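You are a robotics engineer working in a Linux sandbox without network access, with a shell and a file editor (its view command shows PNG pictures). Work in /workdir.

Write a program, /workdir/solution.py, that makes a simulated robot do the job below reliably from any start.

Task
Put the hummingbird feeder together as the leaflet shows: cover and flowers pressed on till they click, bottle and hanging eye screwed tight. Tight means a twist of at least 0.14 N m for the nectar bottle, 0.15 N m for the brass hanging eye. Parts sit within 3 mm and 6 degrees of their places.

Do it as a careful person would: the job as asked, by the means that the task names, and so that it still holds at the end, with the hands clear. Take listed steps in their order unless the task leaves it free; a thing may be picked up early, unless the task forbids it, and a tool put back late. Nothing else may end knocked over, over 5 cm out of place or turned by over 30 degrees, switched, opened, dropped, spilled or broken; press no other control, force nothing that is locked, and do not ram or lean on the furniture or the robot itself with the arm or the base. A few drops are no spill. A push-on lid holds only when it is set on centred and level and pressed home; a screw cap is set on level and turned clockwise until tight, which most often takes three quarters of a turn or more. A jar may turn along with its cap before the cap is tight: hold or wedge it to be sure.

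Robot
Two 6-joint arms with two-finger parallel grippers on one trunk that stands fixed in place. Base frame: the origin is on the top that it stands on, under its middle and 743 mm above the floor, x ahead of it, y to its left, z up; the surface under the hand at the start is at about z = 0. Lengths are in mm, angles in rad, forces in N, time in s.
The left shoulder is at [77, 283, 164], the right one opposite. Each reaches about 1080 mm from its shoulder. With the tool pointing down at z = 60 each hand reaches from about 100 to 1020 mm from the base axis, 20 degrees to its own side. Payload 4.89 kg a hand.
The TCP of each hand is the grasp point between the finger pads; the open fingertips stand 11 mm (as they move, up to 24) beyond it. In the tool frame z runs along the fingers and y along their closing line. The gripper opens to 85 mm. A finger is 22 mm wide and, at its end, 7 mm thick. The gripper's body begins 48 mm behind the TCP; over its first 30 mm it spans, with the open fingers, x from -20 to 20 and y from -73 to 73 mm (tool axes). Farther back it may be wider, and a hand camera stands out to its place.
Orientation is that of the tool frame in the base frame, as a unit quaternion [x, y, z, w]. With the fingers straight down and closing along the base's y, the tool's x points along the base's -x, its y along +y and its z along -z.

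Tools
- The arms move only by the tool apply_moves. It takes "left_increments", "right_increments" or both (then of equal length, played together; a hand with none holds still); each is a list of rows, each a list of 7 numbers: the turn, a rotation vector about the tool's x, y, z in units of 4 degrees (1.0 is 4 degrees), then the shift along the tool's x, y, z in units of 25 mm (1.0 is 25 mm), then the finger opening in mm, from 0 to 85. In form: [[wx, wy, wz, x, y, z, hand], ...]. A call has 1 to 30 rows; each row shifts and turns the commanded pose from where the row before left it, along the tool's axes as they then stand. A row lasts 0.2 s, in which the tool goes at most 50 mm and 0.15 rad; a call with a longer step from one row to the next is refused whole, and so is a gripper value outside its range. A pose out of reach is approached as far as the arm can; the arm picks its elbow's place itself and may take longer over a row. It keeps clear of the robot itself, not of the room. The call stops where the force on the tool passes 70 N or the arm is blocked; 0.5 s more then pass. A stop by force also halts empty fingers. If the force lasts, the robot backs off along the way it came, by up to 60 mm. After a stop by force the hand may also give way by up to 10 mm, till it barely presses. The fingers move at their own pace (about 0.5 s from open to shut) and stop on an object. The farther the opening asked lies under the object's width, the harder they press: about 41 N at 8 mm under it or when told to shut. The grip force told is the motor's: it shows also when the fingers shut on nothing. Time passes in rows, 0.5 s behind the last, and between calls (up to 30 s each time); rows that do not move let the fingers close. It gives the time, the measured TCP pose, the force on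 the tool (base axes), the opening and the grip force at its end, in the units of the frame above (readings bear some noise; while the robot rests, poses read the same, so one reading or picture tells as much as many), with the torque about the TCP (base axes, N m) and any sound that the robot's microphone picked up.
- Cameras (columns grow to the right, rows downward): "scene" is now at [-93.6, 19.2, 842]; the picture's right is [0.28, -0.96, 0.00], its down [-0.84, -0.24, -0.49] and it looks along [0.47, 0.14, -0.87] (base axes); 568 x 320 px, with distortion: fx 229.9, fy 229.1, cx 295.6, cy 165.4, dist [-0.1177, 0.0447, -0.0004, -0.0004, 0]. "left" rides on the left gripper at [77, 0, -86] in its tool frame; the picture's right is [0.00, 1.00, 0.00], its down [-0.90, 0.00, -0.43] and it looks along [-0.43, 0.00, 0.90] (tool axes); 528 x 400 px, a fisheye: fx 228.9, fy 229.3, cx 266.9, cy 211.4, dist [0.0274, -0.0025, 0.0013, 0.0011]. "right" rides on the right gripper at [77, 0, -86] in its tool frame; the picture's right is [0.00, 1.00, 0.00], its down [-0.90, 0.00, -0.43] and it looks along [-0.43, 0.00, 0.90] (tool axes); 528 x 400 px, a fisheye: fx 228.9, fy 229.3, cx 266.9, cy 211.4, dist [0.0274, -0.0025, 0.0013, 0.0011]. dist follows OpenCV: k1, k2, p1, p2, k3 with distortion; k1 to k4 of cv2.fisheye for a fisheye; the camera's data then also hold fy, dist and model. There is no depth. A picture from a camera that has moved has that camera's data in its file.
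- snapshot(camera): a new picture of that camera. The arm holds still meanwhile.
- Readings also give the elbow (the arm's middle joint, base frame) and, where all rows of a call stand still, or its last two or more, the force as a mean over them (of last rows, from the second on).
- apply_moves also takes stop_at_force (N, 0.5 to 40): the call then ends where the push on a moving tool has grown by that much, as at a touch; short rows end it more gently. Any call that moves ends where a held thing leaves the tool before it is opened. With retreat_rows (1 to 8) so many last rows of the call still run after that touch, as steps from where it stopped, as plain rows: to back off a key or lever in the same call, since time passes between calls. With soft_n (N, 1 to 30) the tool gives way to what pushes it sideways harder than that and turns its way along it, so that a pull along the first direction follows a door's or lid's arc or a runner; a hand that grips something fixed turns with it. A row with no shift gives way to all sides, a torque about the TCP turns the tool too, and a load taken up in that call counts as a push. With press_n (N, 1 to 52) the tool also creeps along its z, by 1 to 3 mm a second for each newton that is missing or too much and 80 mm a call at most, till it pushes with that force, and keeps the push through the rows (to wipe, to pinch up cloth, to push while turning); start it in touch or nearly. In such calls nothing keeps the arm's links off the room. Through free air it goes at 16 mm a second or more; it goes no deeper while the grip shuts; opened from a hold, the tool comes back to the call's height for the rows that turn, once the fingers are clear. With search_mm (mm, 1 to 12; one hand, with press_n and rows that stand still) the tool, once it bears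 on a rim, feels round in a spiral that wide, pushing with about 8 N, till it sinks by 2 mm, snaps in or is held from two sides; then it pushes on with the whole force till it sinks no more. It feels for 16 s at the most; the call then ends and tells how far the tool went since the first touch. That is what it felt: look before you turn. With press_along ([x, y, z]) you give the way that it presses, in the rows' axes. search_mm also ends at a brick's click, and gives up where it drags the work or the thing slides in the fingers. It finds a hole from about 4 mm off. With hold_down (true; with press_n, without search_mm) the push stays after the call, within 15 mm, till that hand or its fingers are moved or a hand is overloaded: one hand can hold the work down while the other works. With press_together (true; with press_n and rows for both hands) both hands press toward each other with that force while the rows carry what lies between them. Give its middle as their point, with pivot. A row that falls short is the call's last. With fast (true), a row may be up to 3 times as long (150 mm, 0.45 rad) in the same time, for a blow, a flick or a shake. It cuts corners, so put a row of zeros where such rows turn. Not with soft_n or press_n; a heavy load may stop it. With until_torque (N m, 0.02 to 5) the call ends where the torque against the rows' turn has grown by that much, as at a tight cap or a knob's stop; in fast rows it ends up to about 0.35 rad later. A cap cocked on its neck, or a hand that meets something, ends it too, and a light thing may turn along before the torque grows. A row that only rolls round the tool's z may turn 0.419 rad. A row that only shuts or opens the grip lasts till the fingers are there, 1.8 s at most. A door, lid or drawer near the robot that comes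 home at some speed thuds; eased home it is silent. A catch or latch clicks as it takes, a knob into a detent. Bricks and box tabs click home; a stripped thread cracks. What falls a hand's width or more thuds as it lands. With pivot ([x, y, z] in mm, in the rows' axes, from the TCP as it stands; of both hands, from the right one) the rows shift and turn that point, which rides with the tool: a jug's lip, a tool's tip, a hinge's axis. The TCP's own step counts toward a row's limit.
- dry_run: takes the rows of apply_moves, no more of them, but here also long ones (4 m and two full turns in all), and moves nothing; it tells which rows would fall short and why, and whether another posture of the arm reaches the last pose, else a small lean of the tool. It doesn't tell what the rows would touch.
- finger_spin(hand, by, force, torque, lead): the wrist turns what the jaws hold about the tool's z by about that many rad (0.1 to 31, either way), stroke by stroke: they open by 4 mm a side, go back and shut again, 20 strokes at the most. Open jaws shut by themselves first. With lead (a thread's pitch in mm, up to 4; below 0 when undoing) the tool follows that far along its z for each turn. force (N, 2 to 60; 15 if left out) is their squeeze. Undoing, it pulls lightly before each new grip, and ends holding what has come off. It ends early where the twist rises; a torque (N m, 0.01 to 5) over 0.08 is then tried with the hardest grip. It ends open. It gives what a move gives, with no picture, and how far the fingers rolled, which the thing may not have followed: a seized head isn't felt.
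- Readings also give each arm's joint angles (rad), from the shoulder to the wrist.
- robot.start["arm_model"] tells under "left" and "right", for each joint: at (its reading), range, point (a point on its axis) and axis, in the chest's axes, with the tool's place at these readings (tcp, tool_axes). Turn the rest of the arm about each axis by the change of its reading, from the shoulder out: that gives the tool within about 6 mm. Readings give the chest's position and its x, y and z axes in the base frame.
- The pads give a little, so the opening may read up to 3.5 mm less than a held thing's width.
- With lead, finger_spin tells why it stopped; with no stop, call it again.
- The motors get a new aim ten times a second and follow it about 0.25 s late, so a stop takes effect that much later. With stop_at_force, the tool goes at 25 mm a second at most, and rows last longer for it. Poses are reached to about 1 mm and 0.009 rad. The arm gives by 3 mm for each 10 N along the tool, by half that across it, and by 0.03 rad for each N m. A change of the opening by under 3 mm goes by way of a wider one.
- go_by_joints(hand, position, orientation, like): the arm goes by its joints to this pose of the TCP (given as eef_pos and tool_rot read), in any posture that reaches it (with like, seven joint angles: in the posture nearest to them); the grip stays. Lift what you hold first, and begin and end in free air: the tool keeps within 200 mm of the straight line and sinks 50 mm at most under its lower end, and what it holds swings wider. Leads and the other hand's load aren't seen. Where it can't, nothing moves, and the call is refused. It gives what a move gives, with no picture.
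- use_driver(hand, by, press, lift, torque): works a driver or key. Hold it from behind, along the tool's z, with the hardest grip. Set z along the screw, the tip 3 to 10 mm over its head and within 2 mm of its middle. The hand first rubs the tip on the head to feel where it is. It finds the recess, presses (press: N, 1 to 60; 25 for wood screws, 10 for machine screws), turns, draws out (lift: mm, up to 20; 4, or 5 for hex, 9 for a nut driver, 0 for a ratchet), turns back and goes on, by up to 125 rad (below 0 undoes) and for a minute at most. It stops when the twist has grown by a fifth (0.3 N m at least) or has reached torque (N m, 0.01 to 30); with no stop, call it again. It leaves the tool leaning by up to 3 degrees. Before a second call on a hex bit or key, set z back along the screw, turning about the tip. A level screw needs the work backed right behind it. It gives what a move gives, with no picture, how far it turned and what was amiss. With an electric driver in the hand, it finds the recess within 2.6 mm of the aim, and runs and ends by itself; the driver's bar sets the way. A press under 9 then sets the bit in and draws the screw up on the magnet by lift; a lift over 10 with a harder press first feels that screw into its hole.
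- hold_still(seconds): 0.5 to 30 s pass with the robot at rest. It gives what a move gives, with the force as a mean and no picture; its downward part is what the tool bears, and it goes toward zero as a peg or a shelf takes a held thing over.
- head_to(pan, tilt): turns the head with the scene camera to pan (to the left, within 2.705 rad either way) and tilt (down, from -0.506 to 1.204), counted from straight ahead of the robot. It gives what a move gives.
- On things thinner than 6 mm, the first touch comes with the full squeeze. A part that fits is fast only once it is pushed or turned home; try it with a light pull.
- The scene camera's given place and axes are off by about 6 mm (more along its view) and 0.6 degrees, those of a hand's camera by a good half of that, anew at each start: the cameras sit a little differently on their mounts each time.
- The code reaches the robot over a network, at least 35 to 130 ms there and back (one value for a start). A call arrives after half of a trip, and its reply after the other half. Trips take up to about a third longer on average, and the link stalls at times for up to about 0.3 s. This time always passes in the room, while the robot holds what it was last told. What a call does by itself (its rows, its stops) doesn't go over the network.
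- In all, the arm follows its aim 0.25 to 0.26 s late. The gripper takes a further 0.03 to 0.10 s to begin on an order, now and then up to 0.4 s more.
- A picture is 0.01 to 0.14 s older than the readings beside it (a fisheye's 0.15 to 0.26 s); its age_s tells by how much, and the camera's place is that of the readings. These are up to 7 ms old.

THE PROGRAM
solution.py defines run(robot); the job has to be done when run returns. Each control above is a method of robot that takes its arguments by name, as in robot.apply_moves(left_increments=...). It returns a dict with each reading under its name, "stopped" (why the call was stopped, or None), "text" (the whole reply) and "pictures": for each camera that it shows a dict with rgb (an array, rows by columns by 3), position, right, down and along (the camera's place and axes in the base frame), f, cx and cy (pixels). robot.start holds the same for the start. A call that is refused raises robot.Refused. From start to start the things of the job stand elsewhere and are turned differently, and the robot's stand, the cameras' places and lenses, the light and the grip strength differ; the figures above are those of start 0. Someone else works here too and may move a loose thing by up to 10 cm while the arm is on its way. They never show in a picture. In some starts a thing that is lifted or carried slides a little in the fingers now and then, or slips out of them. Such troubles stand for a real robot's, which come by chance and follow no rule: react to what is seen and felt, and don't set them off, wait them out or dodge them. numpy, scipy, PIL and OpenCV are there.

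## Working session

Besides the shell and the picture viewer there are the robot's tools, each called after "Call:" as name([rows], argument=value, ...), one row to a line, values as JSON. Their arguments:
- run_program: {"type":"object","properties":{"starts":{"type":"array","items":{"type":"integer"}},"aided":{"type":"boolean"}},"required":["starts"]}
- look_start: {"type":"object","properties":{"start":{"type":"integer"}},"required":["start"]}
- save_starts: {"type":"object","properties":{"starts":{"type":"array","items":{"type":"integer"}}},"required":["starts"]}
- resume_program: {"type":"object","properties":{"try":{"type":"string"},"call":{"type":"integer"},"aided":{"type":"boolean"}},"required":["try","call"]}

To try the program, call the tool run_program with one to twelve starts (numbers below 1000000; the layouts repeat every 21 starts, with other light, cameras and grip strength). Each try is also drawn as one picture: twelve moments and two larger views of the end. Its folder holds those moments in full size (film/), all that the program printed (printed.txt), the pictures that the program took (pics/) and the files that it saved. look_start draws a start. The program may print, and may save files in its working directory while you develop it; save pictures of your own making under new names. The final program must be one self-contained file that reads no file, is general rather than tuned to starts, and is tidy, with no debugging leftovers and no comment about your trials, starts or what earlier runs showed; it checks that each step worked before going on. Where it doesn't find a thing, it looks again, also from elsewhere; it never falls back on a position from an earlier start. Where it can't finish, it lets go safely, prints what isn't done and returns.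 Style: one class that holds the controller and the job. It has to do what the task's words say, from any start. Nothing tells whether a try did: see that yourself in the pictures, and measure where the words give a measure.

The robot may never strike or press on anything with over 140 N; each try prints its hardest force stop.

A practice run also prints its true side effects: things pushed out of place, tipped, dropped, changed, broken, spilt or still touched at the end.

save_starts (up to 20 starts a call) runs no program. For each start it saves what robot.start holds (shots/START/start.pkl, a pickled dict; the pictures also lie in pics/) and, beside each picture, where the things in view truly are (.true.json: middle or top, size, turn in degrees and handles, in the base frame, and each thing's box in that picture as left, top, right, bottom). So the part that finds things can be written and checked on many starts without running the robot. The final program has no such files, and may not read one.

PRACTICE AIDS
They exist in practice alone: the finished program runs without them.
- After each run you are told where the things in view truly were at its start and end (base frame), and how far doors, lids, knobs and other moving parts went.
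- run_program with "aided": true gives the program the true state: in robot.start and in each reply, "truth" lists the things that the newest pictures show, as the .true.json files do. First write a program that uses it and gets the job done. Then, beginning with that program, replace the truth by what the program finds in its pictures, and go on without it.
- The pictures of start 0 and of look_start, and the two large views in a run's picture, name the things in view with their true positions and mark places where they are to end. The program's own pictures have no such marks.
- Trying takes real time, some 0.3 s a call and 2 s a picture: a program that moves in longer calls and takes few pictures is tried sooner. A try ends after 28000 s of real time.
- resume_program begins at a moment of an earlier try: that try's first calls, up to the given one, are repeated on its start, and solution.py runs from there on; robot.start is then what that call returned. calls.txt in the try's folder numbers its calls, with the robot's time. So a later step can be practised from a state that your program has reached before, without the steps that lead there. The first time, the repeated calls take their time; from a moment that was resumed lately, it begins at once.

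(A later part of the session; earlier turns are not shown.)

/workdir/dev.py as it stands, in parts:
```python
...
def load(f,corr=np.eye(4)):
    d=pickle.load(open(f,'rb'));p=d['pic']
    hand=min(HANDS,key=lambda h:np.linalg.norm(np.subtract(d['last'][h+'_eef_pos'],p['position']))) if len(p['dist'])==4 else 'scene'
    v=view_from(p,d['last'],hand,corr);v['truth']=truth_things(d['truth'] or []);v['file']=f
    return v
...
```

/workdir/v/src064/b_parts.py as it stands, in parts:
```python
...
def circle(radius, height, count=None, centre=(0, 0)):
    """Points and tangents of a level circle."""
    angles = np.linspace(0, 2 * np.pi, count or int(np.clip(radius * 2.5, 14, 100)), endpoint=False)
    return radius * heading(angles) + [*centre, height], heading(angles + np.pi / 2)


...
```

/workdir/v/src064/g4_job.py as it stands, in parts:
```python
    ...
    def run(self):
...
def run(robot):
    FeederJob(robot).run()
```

Call:
run_program(starts=[436,437,438,439,440,441,442,443,444,445,446,447])

```text
start 436: the program ran to its end; ended at 822 s after 527 calls; force stops 0; side effects: none; picture: runs/065_start436/film.png
truly, at the start (base frame, mm): nectar dish middle [271.0, 154.0, 15.0], turned 94.0 degrees; copper rain roof middle [242.0, 495.0, 18.0], turned 87.0 degrees; ant moat cup middle [473.0, 290.0, 14.0], turned 101.0 degrees; feeder cover middle [305.0, 340.0, 14.0], turned -90.0 degrees; feeding flower middle [434.0, 163.0, 10.0], turned 140.0 degrees; feeding flower middle [258.0, -159.0, 12.0], turned 134.0 degrees; feeding flower middle [434.0, 110.0, 10.0], turned -39.0 degrees; feeding flower middle [170.0, -74.0, 10.0], turned 26.0 degrees; nectar bottle middle [456.0, -64.0, 96.0], turned 101.0 degrees; leaflet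 middle [657.0, 361.0, 133.0], turned -86.0 degrees; drying block middle [335.0, -59.0, 10.0], turned -96.0 degrees
truly, at the end (base frame, mm): nectar dish middle [278.0, 155.0, 15.0], turned 60.0 degrees; copper rain roof middle [278.0, 154.0, 174.0], turned 19.0 degrees; ant moat cup middle [278.0, 154.0, 205.0], turned 98.0 degrees; feeder cover middle [278.0, 154.0, 37.0], turned -120.0 degrees; feeding flower middle [318.0, 131.0, 36.0], turned 110.0 degrees; feeding flower middle [238.0, 177.0, 36.0], turned 115.0 degrees; feeding flower middle [255.0, 114.0, 36.0], turned -69.0 degrees; feeding flower middle [301.0, 194.0, 36.0], turned -5.0 degrees; nectar bottle middle [278.0, 154.0, 130.0], turned -120.0 degrees; brass hanging eye middle [279.0, 154.0, 242.0], turned -16.0 degrees
The nectar bottle holds against 0.21 N m.
The hanging eye holds against 0.24 N m.
The feeder is put together.

start 437: the program ran to its end; ended at 734 s after 461 calls; force stops 0; side effects: none; picture: runs/065_start437/film.png
truly, at the start (base frame, mm): nectar dish middle [302.0, 158.0, 15.0], turned 87.0 degrees; copper rain roof middle [210.0, 519.0, 18.0], turned 4.0 degrees; ant moat cup middle [122.0, 187.0, 14.0], turned 113.0 degrees; feeder cover middle [305.0, 341.0, 14.0], turned 84.0 degrees; feeding flower middle [323.0, -192.0, 10.0], turned 43.0 degrees; feeding flower middle [420.0, -23.0, 10.0], turned -159.0 degrees; feeding flower middle [202.0, -183.0, 10.0], turned -62.0 degrees; feeding flower middle [205.0, -63.0, 10.0], turned -54.0 degrees; nectar bottle middle [454.0, 169.0, 96.0], turned 53.0 degrees; brass hanging eye middle [329.0, 480.0, 23.0], turned -139.0 degrees; leaflet middle [587.0, 459.0, 133.0], turned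 -96.0 degrees
truly, at the end (base frame, mm): nectar dish middle [302.0, 153.0, 15.0], turned 63.0 degrees; copper rain roof middle [302.0, 152.0, 174.0], turned -67.0 degrees; ant moat cup middle [302.0, 152.0, 205.0], turned 89.0 degrees; feeder cover middle [302.0, 152.0, 37.0], turned 64.0 degrees; feeding flower middle [261.0, 173.0, 36.0], turned 62.0 degrees; feeding flower middle [343.0, 132.0, 36.0], turned 33.0 degrees; feeding flower middle [281.0, 111.0, 36.0], turned -65.0 degrees; nectar bottle middle [302.0, 152.0, 130.0], turned -167.0 degrees; brass hanging eye middle [302.0, 152.0, 242.0], turned -99.0 degrees
The nectar bottle holds against 0.21 N m.
The hanging eye holds against 0.21 N m.
The feeder is put together.

start 438: the program ran to its end; ended at 666 s after 415 calls; force stops 0; side effects: none; picture: runs/065_start438/film.png
truly, at the start (base frame, mm): nectar dish middle [239.0, 29.0, 15.0], turned 41.0 degrees; copper rain roof middle [-82.0, -186.0, 18.0], turned -23.0 degrees; ant moat cup middle [292.0, -239.0, 14.0], turned -138.0 degrees; feeder cover middle [95.0, -106.0, 14.0], turned 42.0 degrees; feeding flower middle [385.0, 304.0, 10.0], turned 35.0 degrees; feeding flower middle [503.0, 103.0, 10.0], turned -86.0 degrees; feeding flower middle [273.0, 235.0, 10.0], turned 158.0 degrees; feeding flower middle [400.0, 65.0, 10.0], turned -73.0 degrees; nectar bottle middle [584.0, 211.0, 96.0], turned -131.0 degrees; brass hanging eye middle [97.0, 138.0, 23.0], turned -139.0 degrees; drying block middle [396.0, 204.0, 10.0], turned 46.0 degrees
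truly, at the end (base frame, mm): nectar dish middle [231.0, 32.0, 15.0], turned 5.0 degrees; copper rain roof middle [230.0, 32.0, 174.0], turned -64.0 degrees; ant moat cup middle [230.0, 33.0, 205.0], turned -118.0 degrees; feeder cover middle [230.0, 32.0, 37.0], turned 5.0 degrees; feeding flower middle [235.0, -14.0, 36.0], turned -50.0 degrees; feeding flower middle [226.0, 78.0, 36.0], turned -80.0 degrees; feeding flower middle [276.0, 36.0, 36.0], turned 119.0 degrees; feeding flower middle [185.0, 28.0, 36.0], turned -97.0 degrees; nectar bottle middle [230.0, 32.0, 130.0], turned -1.0 degrees; brass hanging eye middle [231.0, 32.0, 242.0], turned -20.0 degrees
The nectar bottle holds against 0.21 N m.
The hanging eye holds against 0.21 N m.
The feeder is put together.

start 439: the program ran to its end; ended at 735 s after 447 calls; force stops 0; side effects: none; picture: runs/065_start439/film.png
truly, at the start (base frame, mm): nectar dish middle [317.0, 170.0, 15.0], turned -89.0 degrees; copper rain roof middle [267.0, 649.0, 18.0], turned -145.0 degrees; ant moat cup middle [160.0, 346.0, 14.0], turned -108.0 degrees; feeder cover middle [302.0, 395.0, 14.0], turned 100.0 degrees; feeding flower middle [191.0, 145.0, 10.0], turned -157.0 degrees; feeding flower middle [406.0, -102.0, 10.0], turned 111.0 degrees; feeding flower middle [253.0, -214.0, 10.0], turned -2.0 degrees; feeding flower middle [403.0, 22.0, 10.0], turned -81.0 degrees; nectar bottle middle [159.0, -49.0, 96.0], turned 163.0 degrees; brass hanging eye middle [444.0, 445.0, 23.0], turned -30.0 degrees; drying block middle [305.0, -65.0, 10.0], turned -90.0 degrees; leaflet middle [663.0, 373.0, 133.0], turned -95.0 degrees
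truly, at the end (base frame, mm): nectar dish middle [318.0, 160.0, 15.0], turned -113.0 degrees; copper rain roof middle [318.0, 160.0, 174.0], turned 96.0 degrees; ant moat cup middle [318.0, 160.0, 205.0], turned -152.0 degrees; feeder cover middle [319.0, 160.0, 37.0], turned 66.0 degrees; feeding flower middle [361.0, 141.0, 36.0], turned 166.0 degrees; feeding flower middle [300.0, 118.0, 36.0], turned 118.0 degrees; feeding flower middle [277.0, 178.0, 36.0], turned 5.0 degrees; nectar bottle middle [319.0, 160.0, 130.0], turned -84.0 degrees; brass hanging eye middle [319.0, 160.0, 242.0], turned 84.0 degrees
The nectar bottle holds against 0.22 N m.
The hanging eye holds against 0.22 N m.
The feeder is put together.

start 440: the program ran to its end; ended at 705 s after 434 calls; force stops 0; side effects: none; picture: runs/065_start440/film.png
truly, at the start (base frame, mm): nectar dish middle [318.0, 149.0, 15.0], turned -100.0 degrees; copper rain roof middle [279.0, 582.0, 18.0], turned -77.0 degrees; ant moat cup middle [389.0, 306.0, 14.0], turned -155.0 degrees; feeder cover middle [113.0, 261.0, 14.0], turned 87.0 degrees; feeding flower middle [173.0, 96.0, 10.0], turned -49.0 degrees; feeding flower middle [457.0, 171.0, 10.0], turned 23.0 degrees; feeding flower middle [164.0, -46.0, 10.0], turned -107.0 degrees; feeding flower middle [426.0, -56.0, 10.0], turned -13.0 degrees; nectar bottle middle [182.0, -161.0, 96.0], turned 108.0 degrees; brass hanging eye middle [483.0, 305.0, 23.0], turned -36.0 degrees; leaflet middle [631.0, 373.0, 133.0], turned -89.0 degrees; drying block middle [305.0, -65.0, 10.0], turned -90.0 degrees
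truly, at the end (base frame, mm): nectar dish middle [317.0, 149.0, 15.0], turned -117.0 degrees; copper rain roof middle [317.0, 149.0, 174.0], turned 169.0 degrees; ant moat cup middle [318.0, 149.0, 205.0], turned -143.0 degrees; feeder cover middle [318.0, 149.0, 37.0], turned 63.0 degrees; feeding flower middle [338.0, 190.0, 36.0], turned -75.0 degrees; feeding flower middle [297.0, 108.0, 36.0], turned 12.0 degrees; feeding flower middle [276.0, 170.0, 36.0], turned -119.0 degrees; feeding flower middle [359.0, 128.0, 36.0], turned -17.0 degrees; nectar bottle middle [318.0, 149.0, 130.0], turned -100.0 degrees; brass hanging eye middle [318.0, 149.0, 242.0], turned -12.0 degrees
The nectar bottle holds against 0.22 N m.
The hanging eye holds against 0.22 N m.
The feeder is put together.

start 441: the program ran to its end; ended at 803 s after 499 calls; force stops 0; side effects: none; picture: runs/065_start441/film.png
truly, at the start (base frame, mm): nectar dish middle [300.0, 100.0, 15.0], turned -178.0 degrees; copper rain roof middle [276.0, 480.0, 18.0], turned -10.0 degrees; ant moat cup middle [151.0, 200.0, 14.0], turned -59.0 degrees; feeder cover middle [296.0, 288.0, 14.0], turned -81.0 degrees; feeding flower middle [166.0, 84.0, 10.0], turned 171.0 degrees; feeding flower middle [379.0, -200.0, 10.0], turned -152.0 degrees; feeding flower middle [211.0, -217.0, 10.0], turned 135.0 degrees; feeding flower middle [172.0, 0.0, 10.0], turned 2.0 degrees; nectar bottle middle [524.0, -1.0, 96.0], turned 149.0 degrees; brass hanging eye middle [452.0, 306.0, 23.0], turned 78.0 degrees; leaflet middle [613.0, 370.0, 133.0], turned -98.0 degrees; drying block middle [305.0, -115.0, 10.0], turned -90.0 degrees
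truly, at the end (base frame, mm): nectar dish middle [312.0, 103.0, 15.0], turned 152.0 degrees; copper rain roof middle [313.0, 102.0, 174.0], turned -58.0 degrees; ant moat cup middle [313.0, 102.0, 205.0], turned -107.0 degrees; feeder cover middle [312.0, 103.0, 37.0], turned -118.0 degrees; feeding flower middle [291.0, 62.0, 36.0], turned 128.0 degrees; feeding flower middle [272.0, 124.0, 36.0], turned -135.0 degrees; feeding flower middle [334.0, 144.0, 36.0], turned 104.0 degrees; feeding flower middle [353.0, 81.0, 36.0], turned -41.0 degrees; nectar bottle middle [312.0, 103.0, 130.0], turned -82.0 degrees; brass hanging eye middle [312.0, 103.0, 242.0], turned 152.0 degrees
Trying again: the fingers did not shut on the rain roof
Trying again: the rain roof turned in the fingers
While setting a part down: the rain roof slipped out of the fingers
The nectar bottle holds against 0.21 N m.
A snap joint has sprung open. Pressing it home again.
The hanging eye holds against 0.22 N m.
The feeder is put together.

start 442: the program ran to its end; ended at 803 s after 477 calls; force stops 0; side effects: none; picture: runs/065_start442/film.png
truly, at the start (base frame, mm): nectar dish middle [218.0, 139.0, 15.0], turned 179.0 degrees; copper rain roof middle [308.0, 609.0, 18.0], turned 80.0 degrees; ant moat cup middle [212.0, 277.0, 14.0], turned 3.0 degrees; feeder cover middle [306.0, 410.0, 14.0], turned -47.0 degrees; feeding flower middle [445.0, 243.0, 10.0], turned -92.0 degrees; feeding flower middle [186.0, -133.0, 10.0], turned 70.0 degrees; feeding flower middle [382.0, 113.0, 10.0], turned 125.0 degrees; feeding flower middle [376.0, -5.0, 12.0], turned 78.0 degrees; nectar bottle middle [459.0, -40.0, 96.0], turned 5.0 degrees; brass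 hanging eye middle [447.0, 461.0, 23.0], turned 96.0 degrees; drying block middle [297.0, -69.0, 10.0], turned -82.0 degrees
truly, at the end (base frame, mm): nectar dish middle [215.0, 132.0, 15.0], turned 154.0 degrees; copper rain roof middle [215.0, 132.0, 174.0], turned -39.0 degrees; ant moat cup middle [215.0, 131.0, 205.0], turned -18.0 degrees; feeder cover middle [215.0, 131.0, 37.0], turned -116.0 degrees; feeding flower middle [257.0, 111.0, 36.0], turned -118.0 degrees; feeding flower middle [174.0, 152.0, 36.0], turned 57.0 degrees; feeding flower middle [195.0, 90.0, 36.0], turned 113.0 degrees; feeding flower middle [236.0, 173.0, 36.0], turned 95.0 degrees; nectar bottle middle [215.0, 131.0, 130.0], turned 159.0 degrees; brass hanging eye middle [216.0, 132.0, 242.0], turned 63.0 degrees
The nectar bottle holds against 0.23 N m.
The hanging eye holds against 0.23 N m.
The feeder is put together.

start 443: the program ran to its end; ended at 737 s after 445 calls; force stops 0; side effects: none; picture: runs/065_start443/film.png
truly, at the start (base frame, mm): nectar dish middle [359.0, 152.0, 15.0], turned -81.0 degrees; copper rain roof middle [367.0, 554.0, 18.0], turned -164.0 degrees; ant moat cup middle [190.0, 421.0, 14.0], turned -55.0 degrees; feeder cover middle [305.0, 340.0, 14.0], turned -90.0 degrees; feeding flower middle [200.0, 157.0, 10.0], turned -130.0 degrees; feeding flower middle [402.0, -126.0, 10.0], turned 47.0 degrees; feeding flower middle [195.0, -129.0, 10.0], turned 12.0 degrees; feeding flower middle [267.0, -180.0, 10.0], turned -69.0 degrees; nectar bottle middle [497.0, -6.0, 96.0], turned -38.0 degrees; brass hanging eye middle [444.0, 291.0, 23.0], turned 80.0 degrees; leaflet middle [629.0, 366.0, 133.0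], turned -105.0 degrees; drying block middle [305.0, -65.0, 10.0], turned -90.0 degrees
truly, at the end (base frame, mm): nectar dish middle [360.0, 162.0, 15.0], turned -98.0 degrees; copper rain roof middle [361.0, 162.0, 174.0], turned 91.0 degrees; ant moat cup middle [361.0, 162.0, 205.0], turned -101.0 degrees; feeder cover middle [360.0, 162.0, 37.0], turned -98.0 degrees; feeding flower middle [315.0, 169.0, 36.0], turned 52.0 degrees; feeding flower middle [406.0, 156.0, 36.0], turned 19.0 degrees; feeding flower middle [354.0, 117.0, 36.0], turned -93.0 degrees; nectar bottle middle [360.0, 162.0, 130.0], turned 115.0 degrees; brass hanging eye middle [360.0, 162.0, 242.0], turned -98.0 degrees
The nectar bottle holds against 0.21 N m.
The hanging eye holds against 0.20 N m.
The feeder is put together.

start 444: the program ran to its end; ended at 673 s after 422 calls; force stops 0; side effects: none; picture: runs/065_start444/film.png
truly, at the start (base frame, mm): nectar dish middle [330.0, 32.0, 15.0], turned 3.0 degrees; copper rain roof middle [299.0, 527.0, 18.0], turned -56.0 degrees; ant moat cup middle [247.0, 348.0, 14.0], turned -88.0 degrees; feeder cover middle [136.0, 231.0, 14.0], turned -84.0 degrees; feeding flower middle [372.0, 163.0, 10.0], turned 178.0 degrees; feeding flower middle [176.0, 45.0, 10.0], turned 141.0 degrees; feeding flower middle [152.0, 106.0, 10.0], turned -40.0 degrees; feeding flower middle [148.0, -35.0, 10.0], turned -62.0 degrees; nectar bottle middle [221.0, -193.0, 96.0], turned 52.0 degrees; brass hanging eye middle [389.0, 242.0, 23.0], turned -149.0 degrees; leaflet middle [611.0, 308.0, 133.0], turned -97.0 degrees; drying block middle [308.0, -186.0, 10.0], turned -113.0 degrees
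truly, at the end (base frame, mm): nectar dish middle [323.0, 38.0, 15.0], turned -32.0 degrees; copper rain roof middle [323.0, 39.0, 174.0], turned -165.0 degrees; ant moat cup middle [323.0, 39.0, 205.0], turned -125.0 degrees; feeder cover middle [323.0, 39.0, 37.0], turned -122.0 degrees; feeding flower middle [284.0, 63.0, 36.0], turned 146.0 degrees; feeding flower middle [347.0, 78.0, 36.0], turned 94.0 degrees; feeding flower middle [362.0, 14.0, 36.0], turned -101.0 degrees; feeding flower middle [299.0, -1.0, 36.0], turned -137.0 degrees; nectar bottle middle [323.0, 39.0, 130.0], turned -145.0 degrees; brass hanging eye middle [323.0, 38.0, 242.0], turned -28.0 degrees
The nectar bottle holds against 0.22 N m.
The hanging eye holds against 0.21 N m.
The feeder is put together.

start 445: the program ran to its end; ended at 852 s after 506 calls; force stops 0; side effects: none; picture: runs/065_start445/film.png
truly, at the start (base frame, mm): nectar dish middle [238.0, 35.0, 15.0], turned -87.0 degrees; copper rain roof middle [211.0, 450.0, 18.0], turned 171.0 degrees; ant moat cup middle [318.0, 315.0, 14.0], turned -141.0 degrees; feeder cover middle [159.0, 260.0, 14.0], turned -102.0 degrees; feeding flower middle [124.0, -293.0, 10.0], turned -153.0 degrees; feeding flower middle [98.0, -183.0, 10.0], turned -146.0 degrees; feeding flower middle [95.0, -50.0, 10.0], turned -170.0 degrees; feeding flower middle [78.0, -208.0, 10.0], turned -102.0 degrees; nectar bottle middle [410.0, -139.0, 96.0], turned -172.0 degrees; brass hanging eye middle [310.0, 205.0, 23.0], turned -93.0 degrees; leaflet middle [504.0, 352.0, 133.0], turned -86.0 degrees
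truly, at the end (base frame, mm): nectar dish middle [235.0, 37.0, 15.0], turned -101.0 degrees; copper rain roof middle [236.0, 38.0, 174.0], turned 144.0 degrees; ant moat cup middle [236.0, 37.0, 205.0], turned -152.0 degrees; feeder cover middle [235.0, 38.0, 37.0], turned -101.0 degrees; feeding flower middle [190.0, 46.0, 36.0], turned -148.0 degrees; feeding flower middle [280.0, 29.0, 36.0], turned 1.0 degrees; feeding flower middle [226.0, -8.0, 36.0], turned 149.0 degrees; feeding flower middle [244.0, 83.0, 36.0], turned -68.0 degrees; nectar bottle middle [235.0, 38.0, 130.0], turned 1.0 degrees; brass hanging eye middle [236.0, 38.0, 242.0], turned -2.0 degrees
The nectar bottle holds against 0.22 N m.
The hanging eye holds against 0.21 N m.
The feeder is put together.

start 446: the program ran to its end; ended at 776 s after 464 calls; force stops 0; side effects: none; picture: runs/065_start446/film.png
truly, at the start (base frame, mm): nectar dish middle [267.0, 157.0, 15.0], turned -70.0 degrees; copper rain roof middle [367.0, 587.0, 18.0], turned -83.0 degrees; ant moat cup middle [200.0, 427.0, 14.0], turned -177.0 degrees; feeder cover middle [363.0, 381.0, 14.0], turned 28.0 degrees; feeding flower middle [411.0, -116.0, 10.0], turned 7.0 degrees; feeding flower middle [187.0, -75.0, 10.0], turned -118.0 degrees; feeding flower middle [338.0, -182.0, 10.0], turned -173.0 degrees; feeding flower middle [226.0, -149.0, 10.0], turned -147.0 degrees; nectar bottle middle [330.0, -65.0, 102.0], turned -90.0 degrees; brass hanging eye middle [149.0, 345.0, 23.0], turned -86.0 degrees; drying block middle [305.0, -65.0, 10.0], turned -90.0 degrees
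truly, at the end (base frame, mm): nectar dish middle [263.0, 156.0, 15.0], turned -88.0 degrees; copper rain roof middle [263.0, 157.0, 174.0], turned -176.0 degrees; ant moat cup middle [263.0, 157.0, 205.0], turned 118.0 degrees; feeder cover middle [263.0, 157.0, 37.0], turned 2.0 degrees; feeding flower middle [262.0, 203.0, 36.0], turned 23.0 degrees; feeding flower middle [309.0, 158.0, 36.0], turned -132.0 degrees; feeding flower middle [265.0, 111.0, 36.0], turned 173.0 degrees; feeding flower middle [217.0, 155.0, 36.0], turned -114.0 degrees; nectar bottle middle [263.0, 157.0, 130.0], turned 61.0 degrees; brass hanging eye middle [264.0, 157.0, 242.0], turned -12.0 degrees
The nectar bottle holds against 0.22 N m.
The hanging eye holds against 0.21 N m.
The feeder is put together.

start 447: the program ran to its end; ended at 783 s after 464 calls; force stops 0; side effects: none; picture: runs/065_start447/film.png
truly, at the start (base frame, mm): nectar dish middle [364.0, 110.0, 15.0], turned -78.0 degrees; copper rain roof middle [206.0, 526.0, 18.0], turned 104.0 degrees; ant moat cup middle [274.0, 286.0, 14.0], turned -104.0 degrees; feeder cover middle [437.0, 369.0, 14.0], turned -166.0 degrees; feeding flower middle [209.0, 241.0, 10.0], turned -107.0 degrees; feeding flower middle [202.0, -103.0, 10.0], turned 71.0 degrees; feeding flower middle [419.0, -78.0, 10.0], turned 133.0 degrees; feeding flower middle [399.0, -138.0, 10.0], turned 84.0 degrees; nectar bottle middle [156.0, 108.0, 96.0], turned -128.0 degrees; brass hanging eye middle [191.0, 183.0, 23.0], turned -167.0 degrees; leaflet middle [669.0, 291.0, 133.0], turned -81.0 degrees; drying block middle [305.0, -115.0, 10.0], turned -90.0 degrees
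truly, at the end (base frame, mm): nectar dish middle [365.0, 111.0, 15.0], turned -87.0 degrees; copper rain roof middle [365.0, 112.0, 174.0], turned -9.0 degrees; ant moat cup middle [366.0, 112.0, 205.0], turned -135.0 degrees; feeder cover middle [365.0, 112.0, 37.0], turned -178.0 degrees; feeding flower middle [319.0, 110.0, 36.0], turned -120.0 degrees; feeding flower middle [366.0, 66.0, 36.0], turned 87.0 degrees; feeding flower middle [363.0, 158.0, 36.0], turned 150.0 degrees; feeding flower middle [411.0, 114.0, 36.0], turned 101.0 degrees; nectar bottle middle [365.0, 112.0, 130.0], turned -7.0 degrees; brass hanging eye middle [365.0, 112.0, 242.0], turned -12.0 degrees
Trying again: the feeder cover slipped out of the fingers
Trying again: the rain roof slipped out of the fingers
The nectar bottle holds against 0.22 N m.
The hanging eye holds against 0.22 N m.
The feeder is put together.
```

```bash
cd /workdir; python3 - <<'E'
import cv2,json,glob,numpy as np
def crops(run,C,P,h=70,n=4):
    out=[];C=np.array(C,float);P=np.array(P,float)
    for f in sorted(glob.glob(f'runs/{run}/pics/*.json'))[::-1]:
        c=json.load(open(f))
        if c.get('model')!='fisheye':continue
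        d=P-c['position'];q=np.array([d@c['right'],d@c['down'],d@c['along']])
        if q[2]/np.linalg.norm(q)<.65:continue
        if (-d[:2])@(P[:2]-C)/np.linalg.norm(d[:2])/46<-.35:continue
        K=np.array([[c['f'],0,c['cx']],[0,c['fy'],c['cy']],[0,0,1.]])
        u=cv2.fisheye.projectPoints(q.reshape(1,1,3),np.zeros(3),np.zeros(3),K,np.array(c['dist']))[0].ravel()
        t=(158-P[2])/(-d[2])
        if t<1 and np.linalg.norm(P[:2]-t*d[:2]-C)<60:continue
        o=cv2.resize(cv2.getRectSubPix(cv2.imread(f[:-4]+'png'),(2*h,2*h),tuple(map(float,u))),(280,280),interpolation=cv2.INTER_CUBIC)
        cv2.circle(o,(140,140),28,(255,255,0),1);cv2.putText(o,run[-3:]+' '+f.split('/')[-1][:-5],(2,14),0,.45,(0,255,255),1)
        out.append(o)
        if len(out)==n:break
    return np.hstack(out+[np.zeros((280,280,3),np.uint8)]*(n-len(out)))
cv2.imwrite('o.png',np.vstack([crops('065_start437',(302,152),(323,193,42)),crops('065_start439',(319,160),(338,202,42)),crops('065_start443',(360,162),(366,207,42))]))
E
```

```text
(no output)
```

View /workdir/o.png

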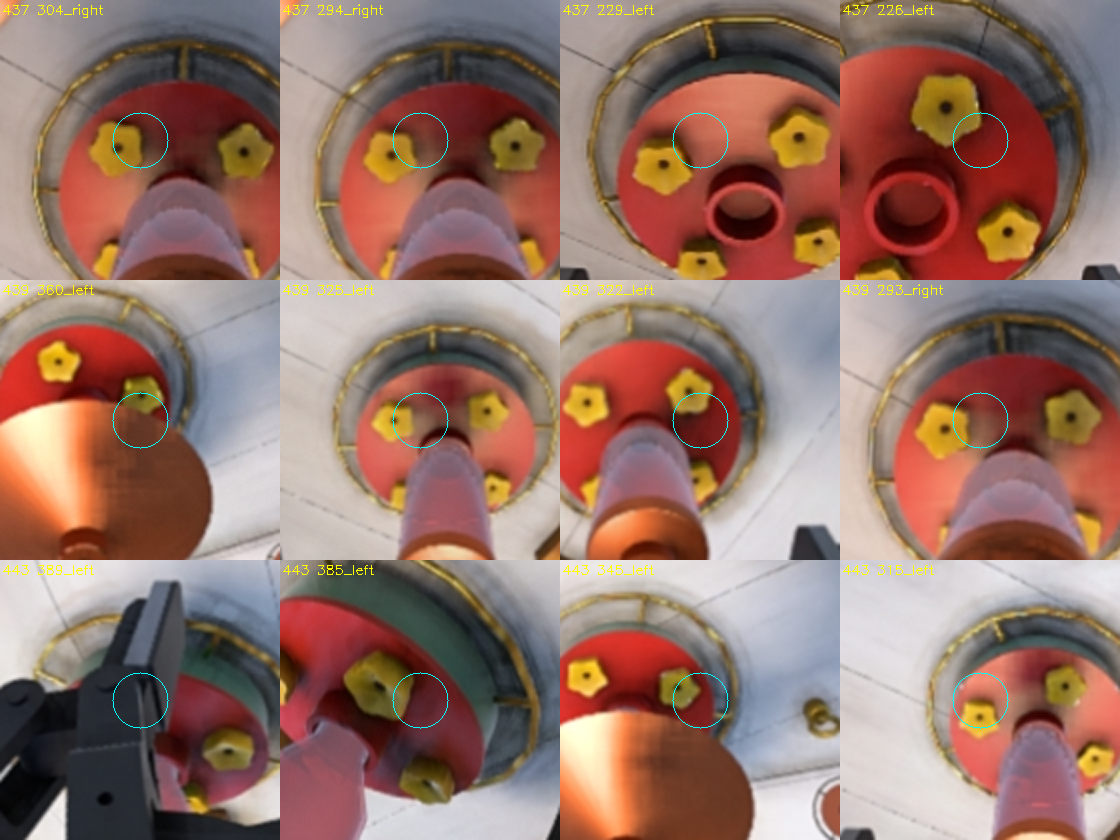

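View /workdir/runs/065_start441/film.png

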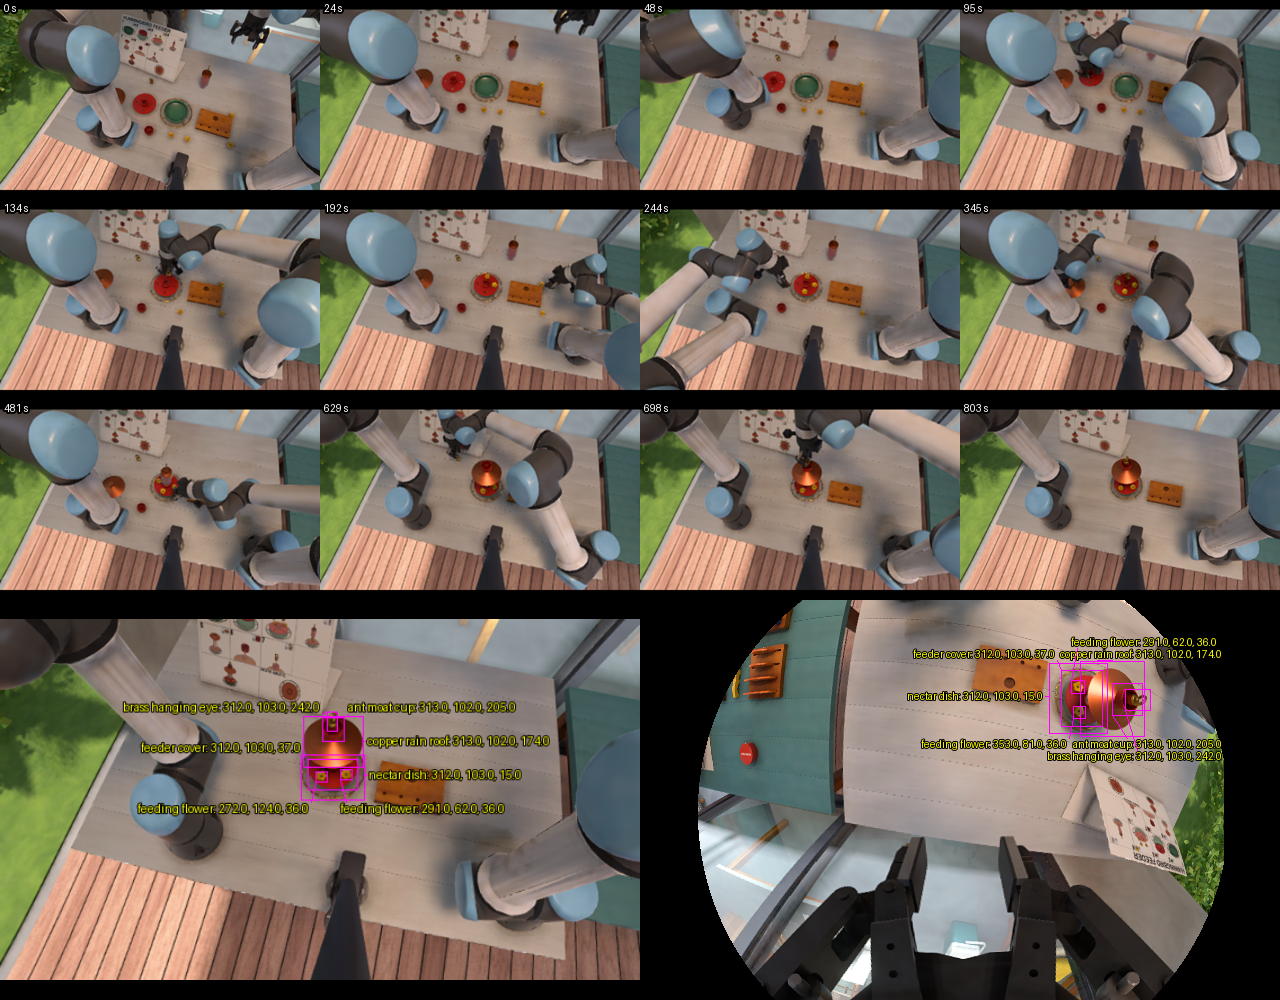

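```bash
cd /workdir; cmp solution.py runs/065_start447/solution.py && cmp solution.py runs/064_start424/solution.py && echo "final file = the one that ran"
```

```text
final file = the one that ran
```

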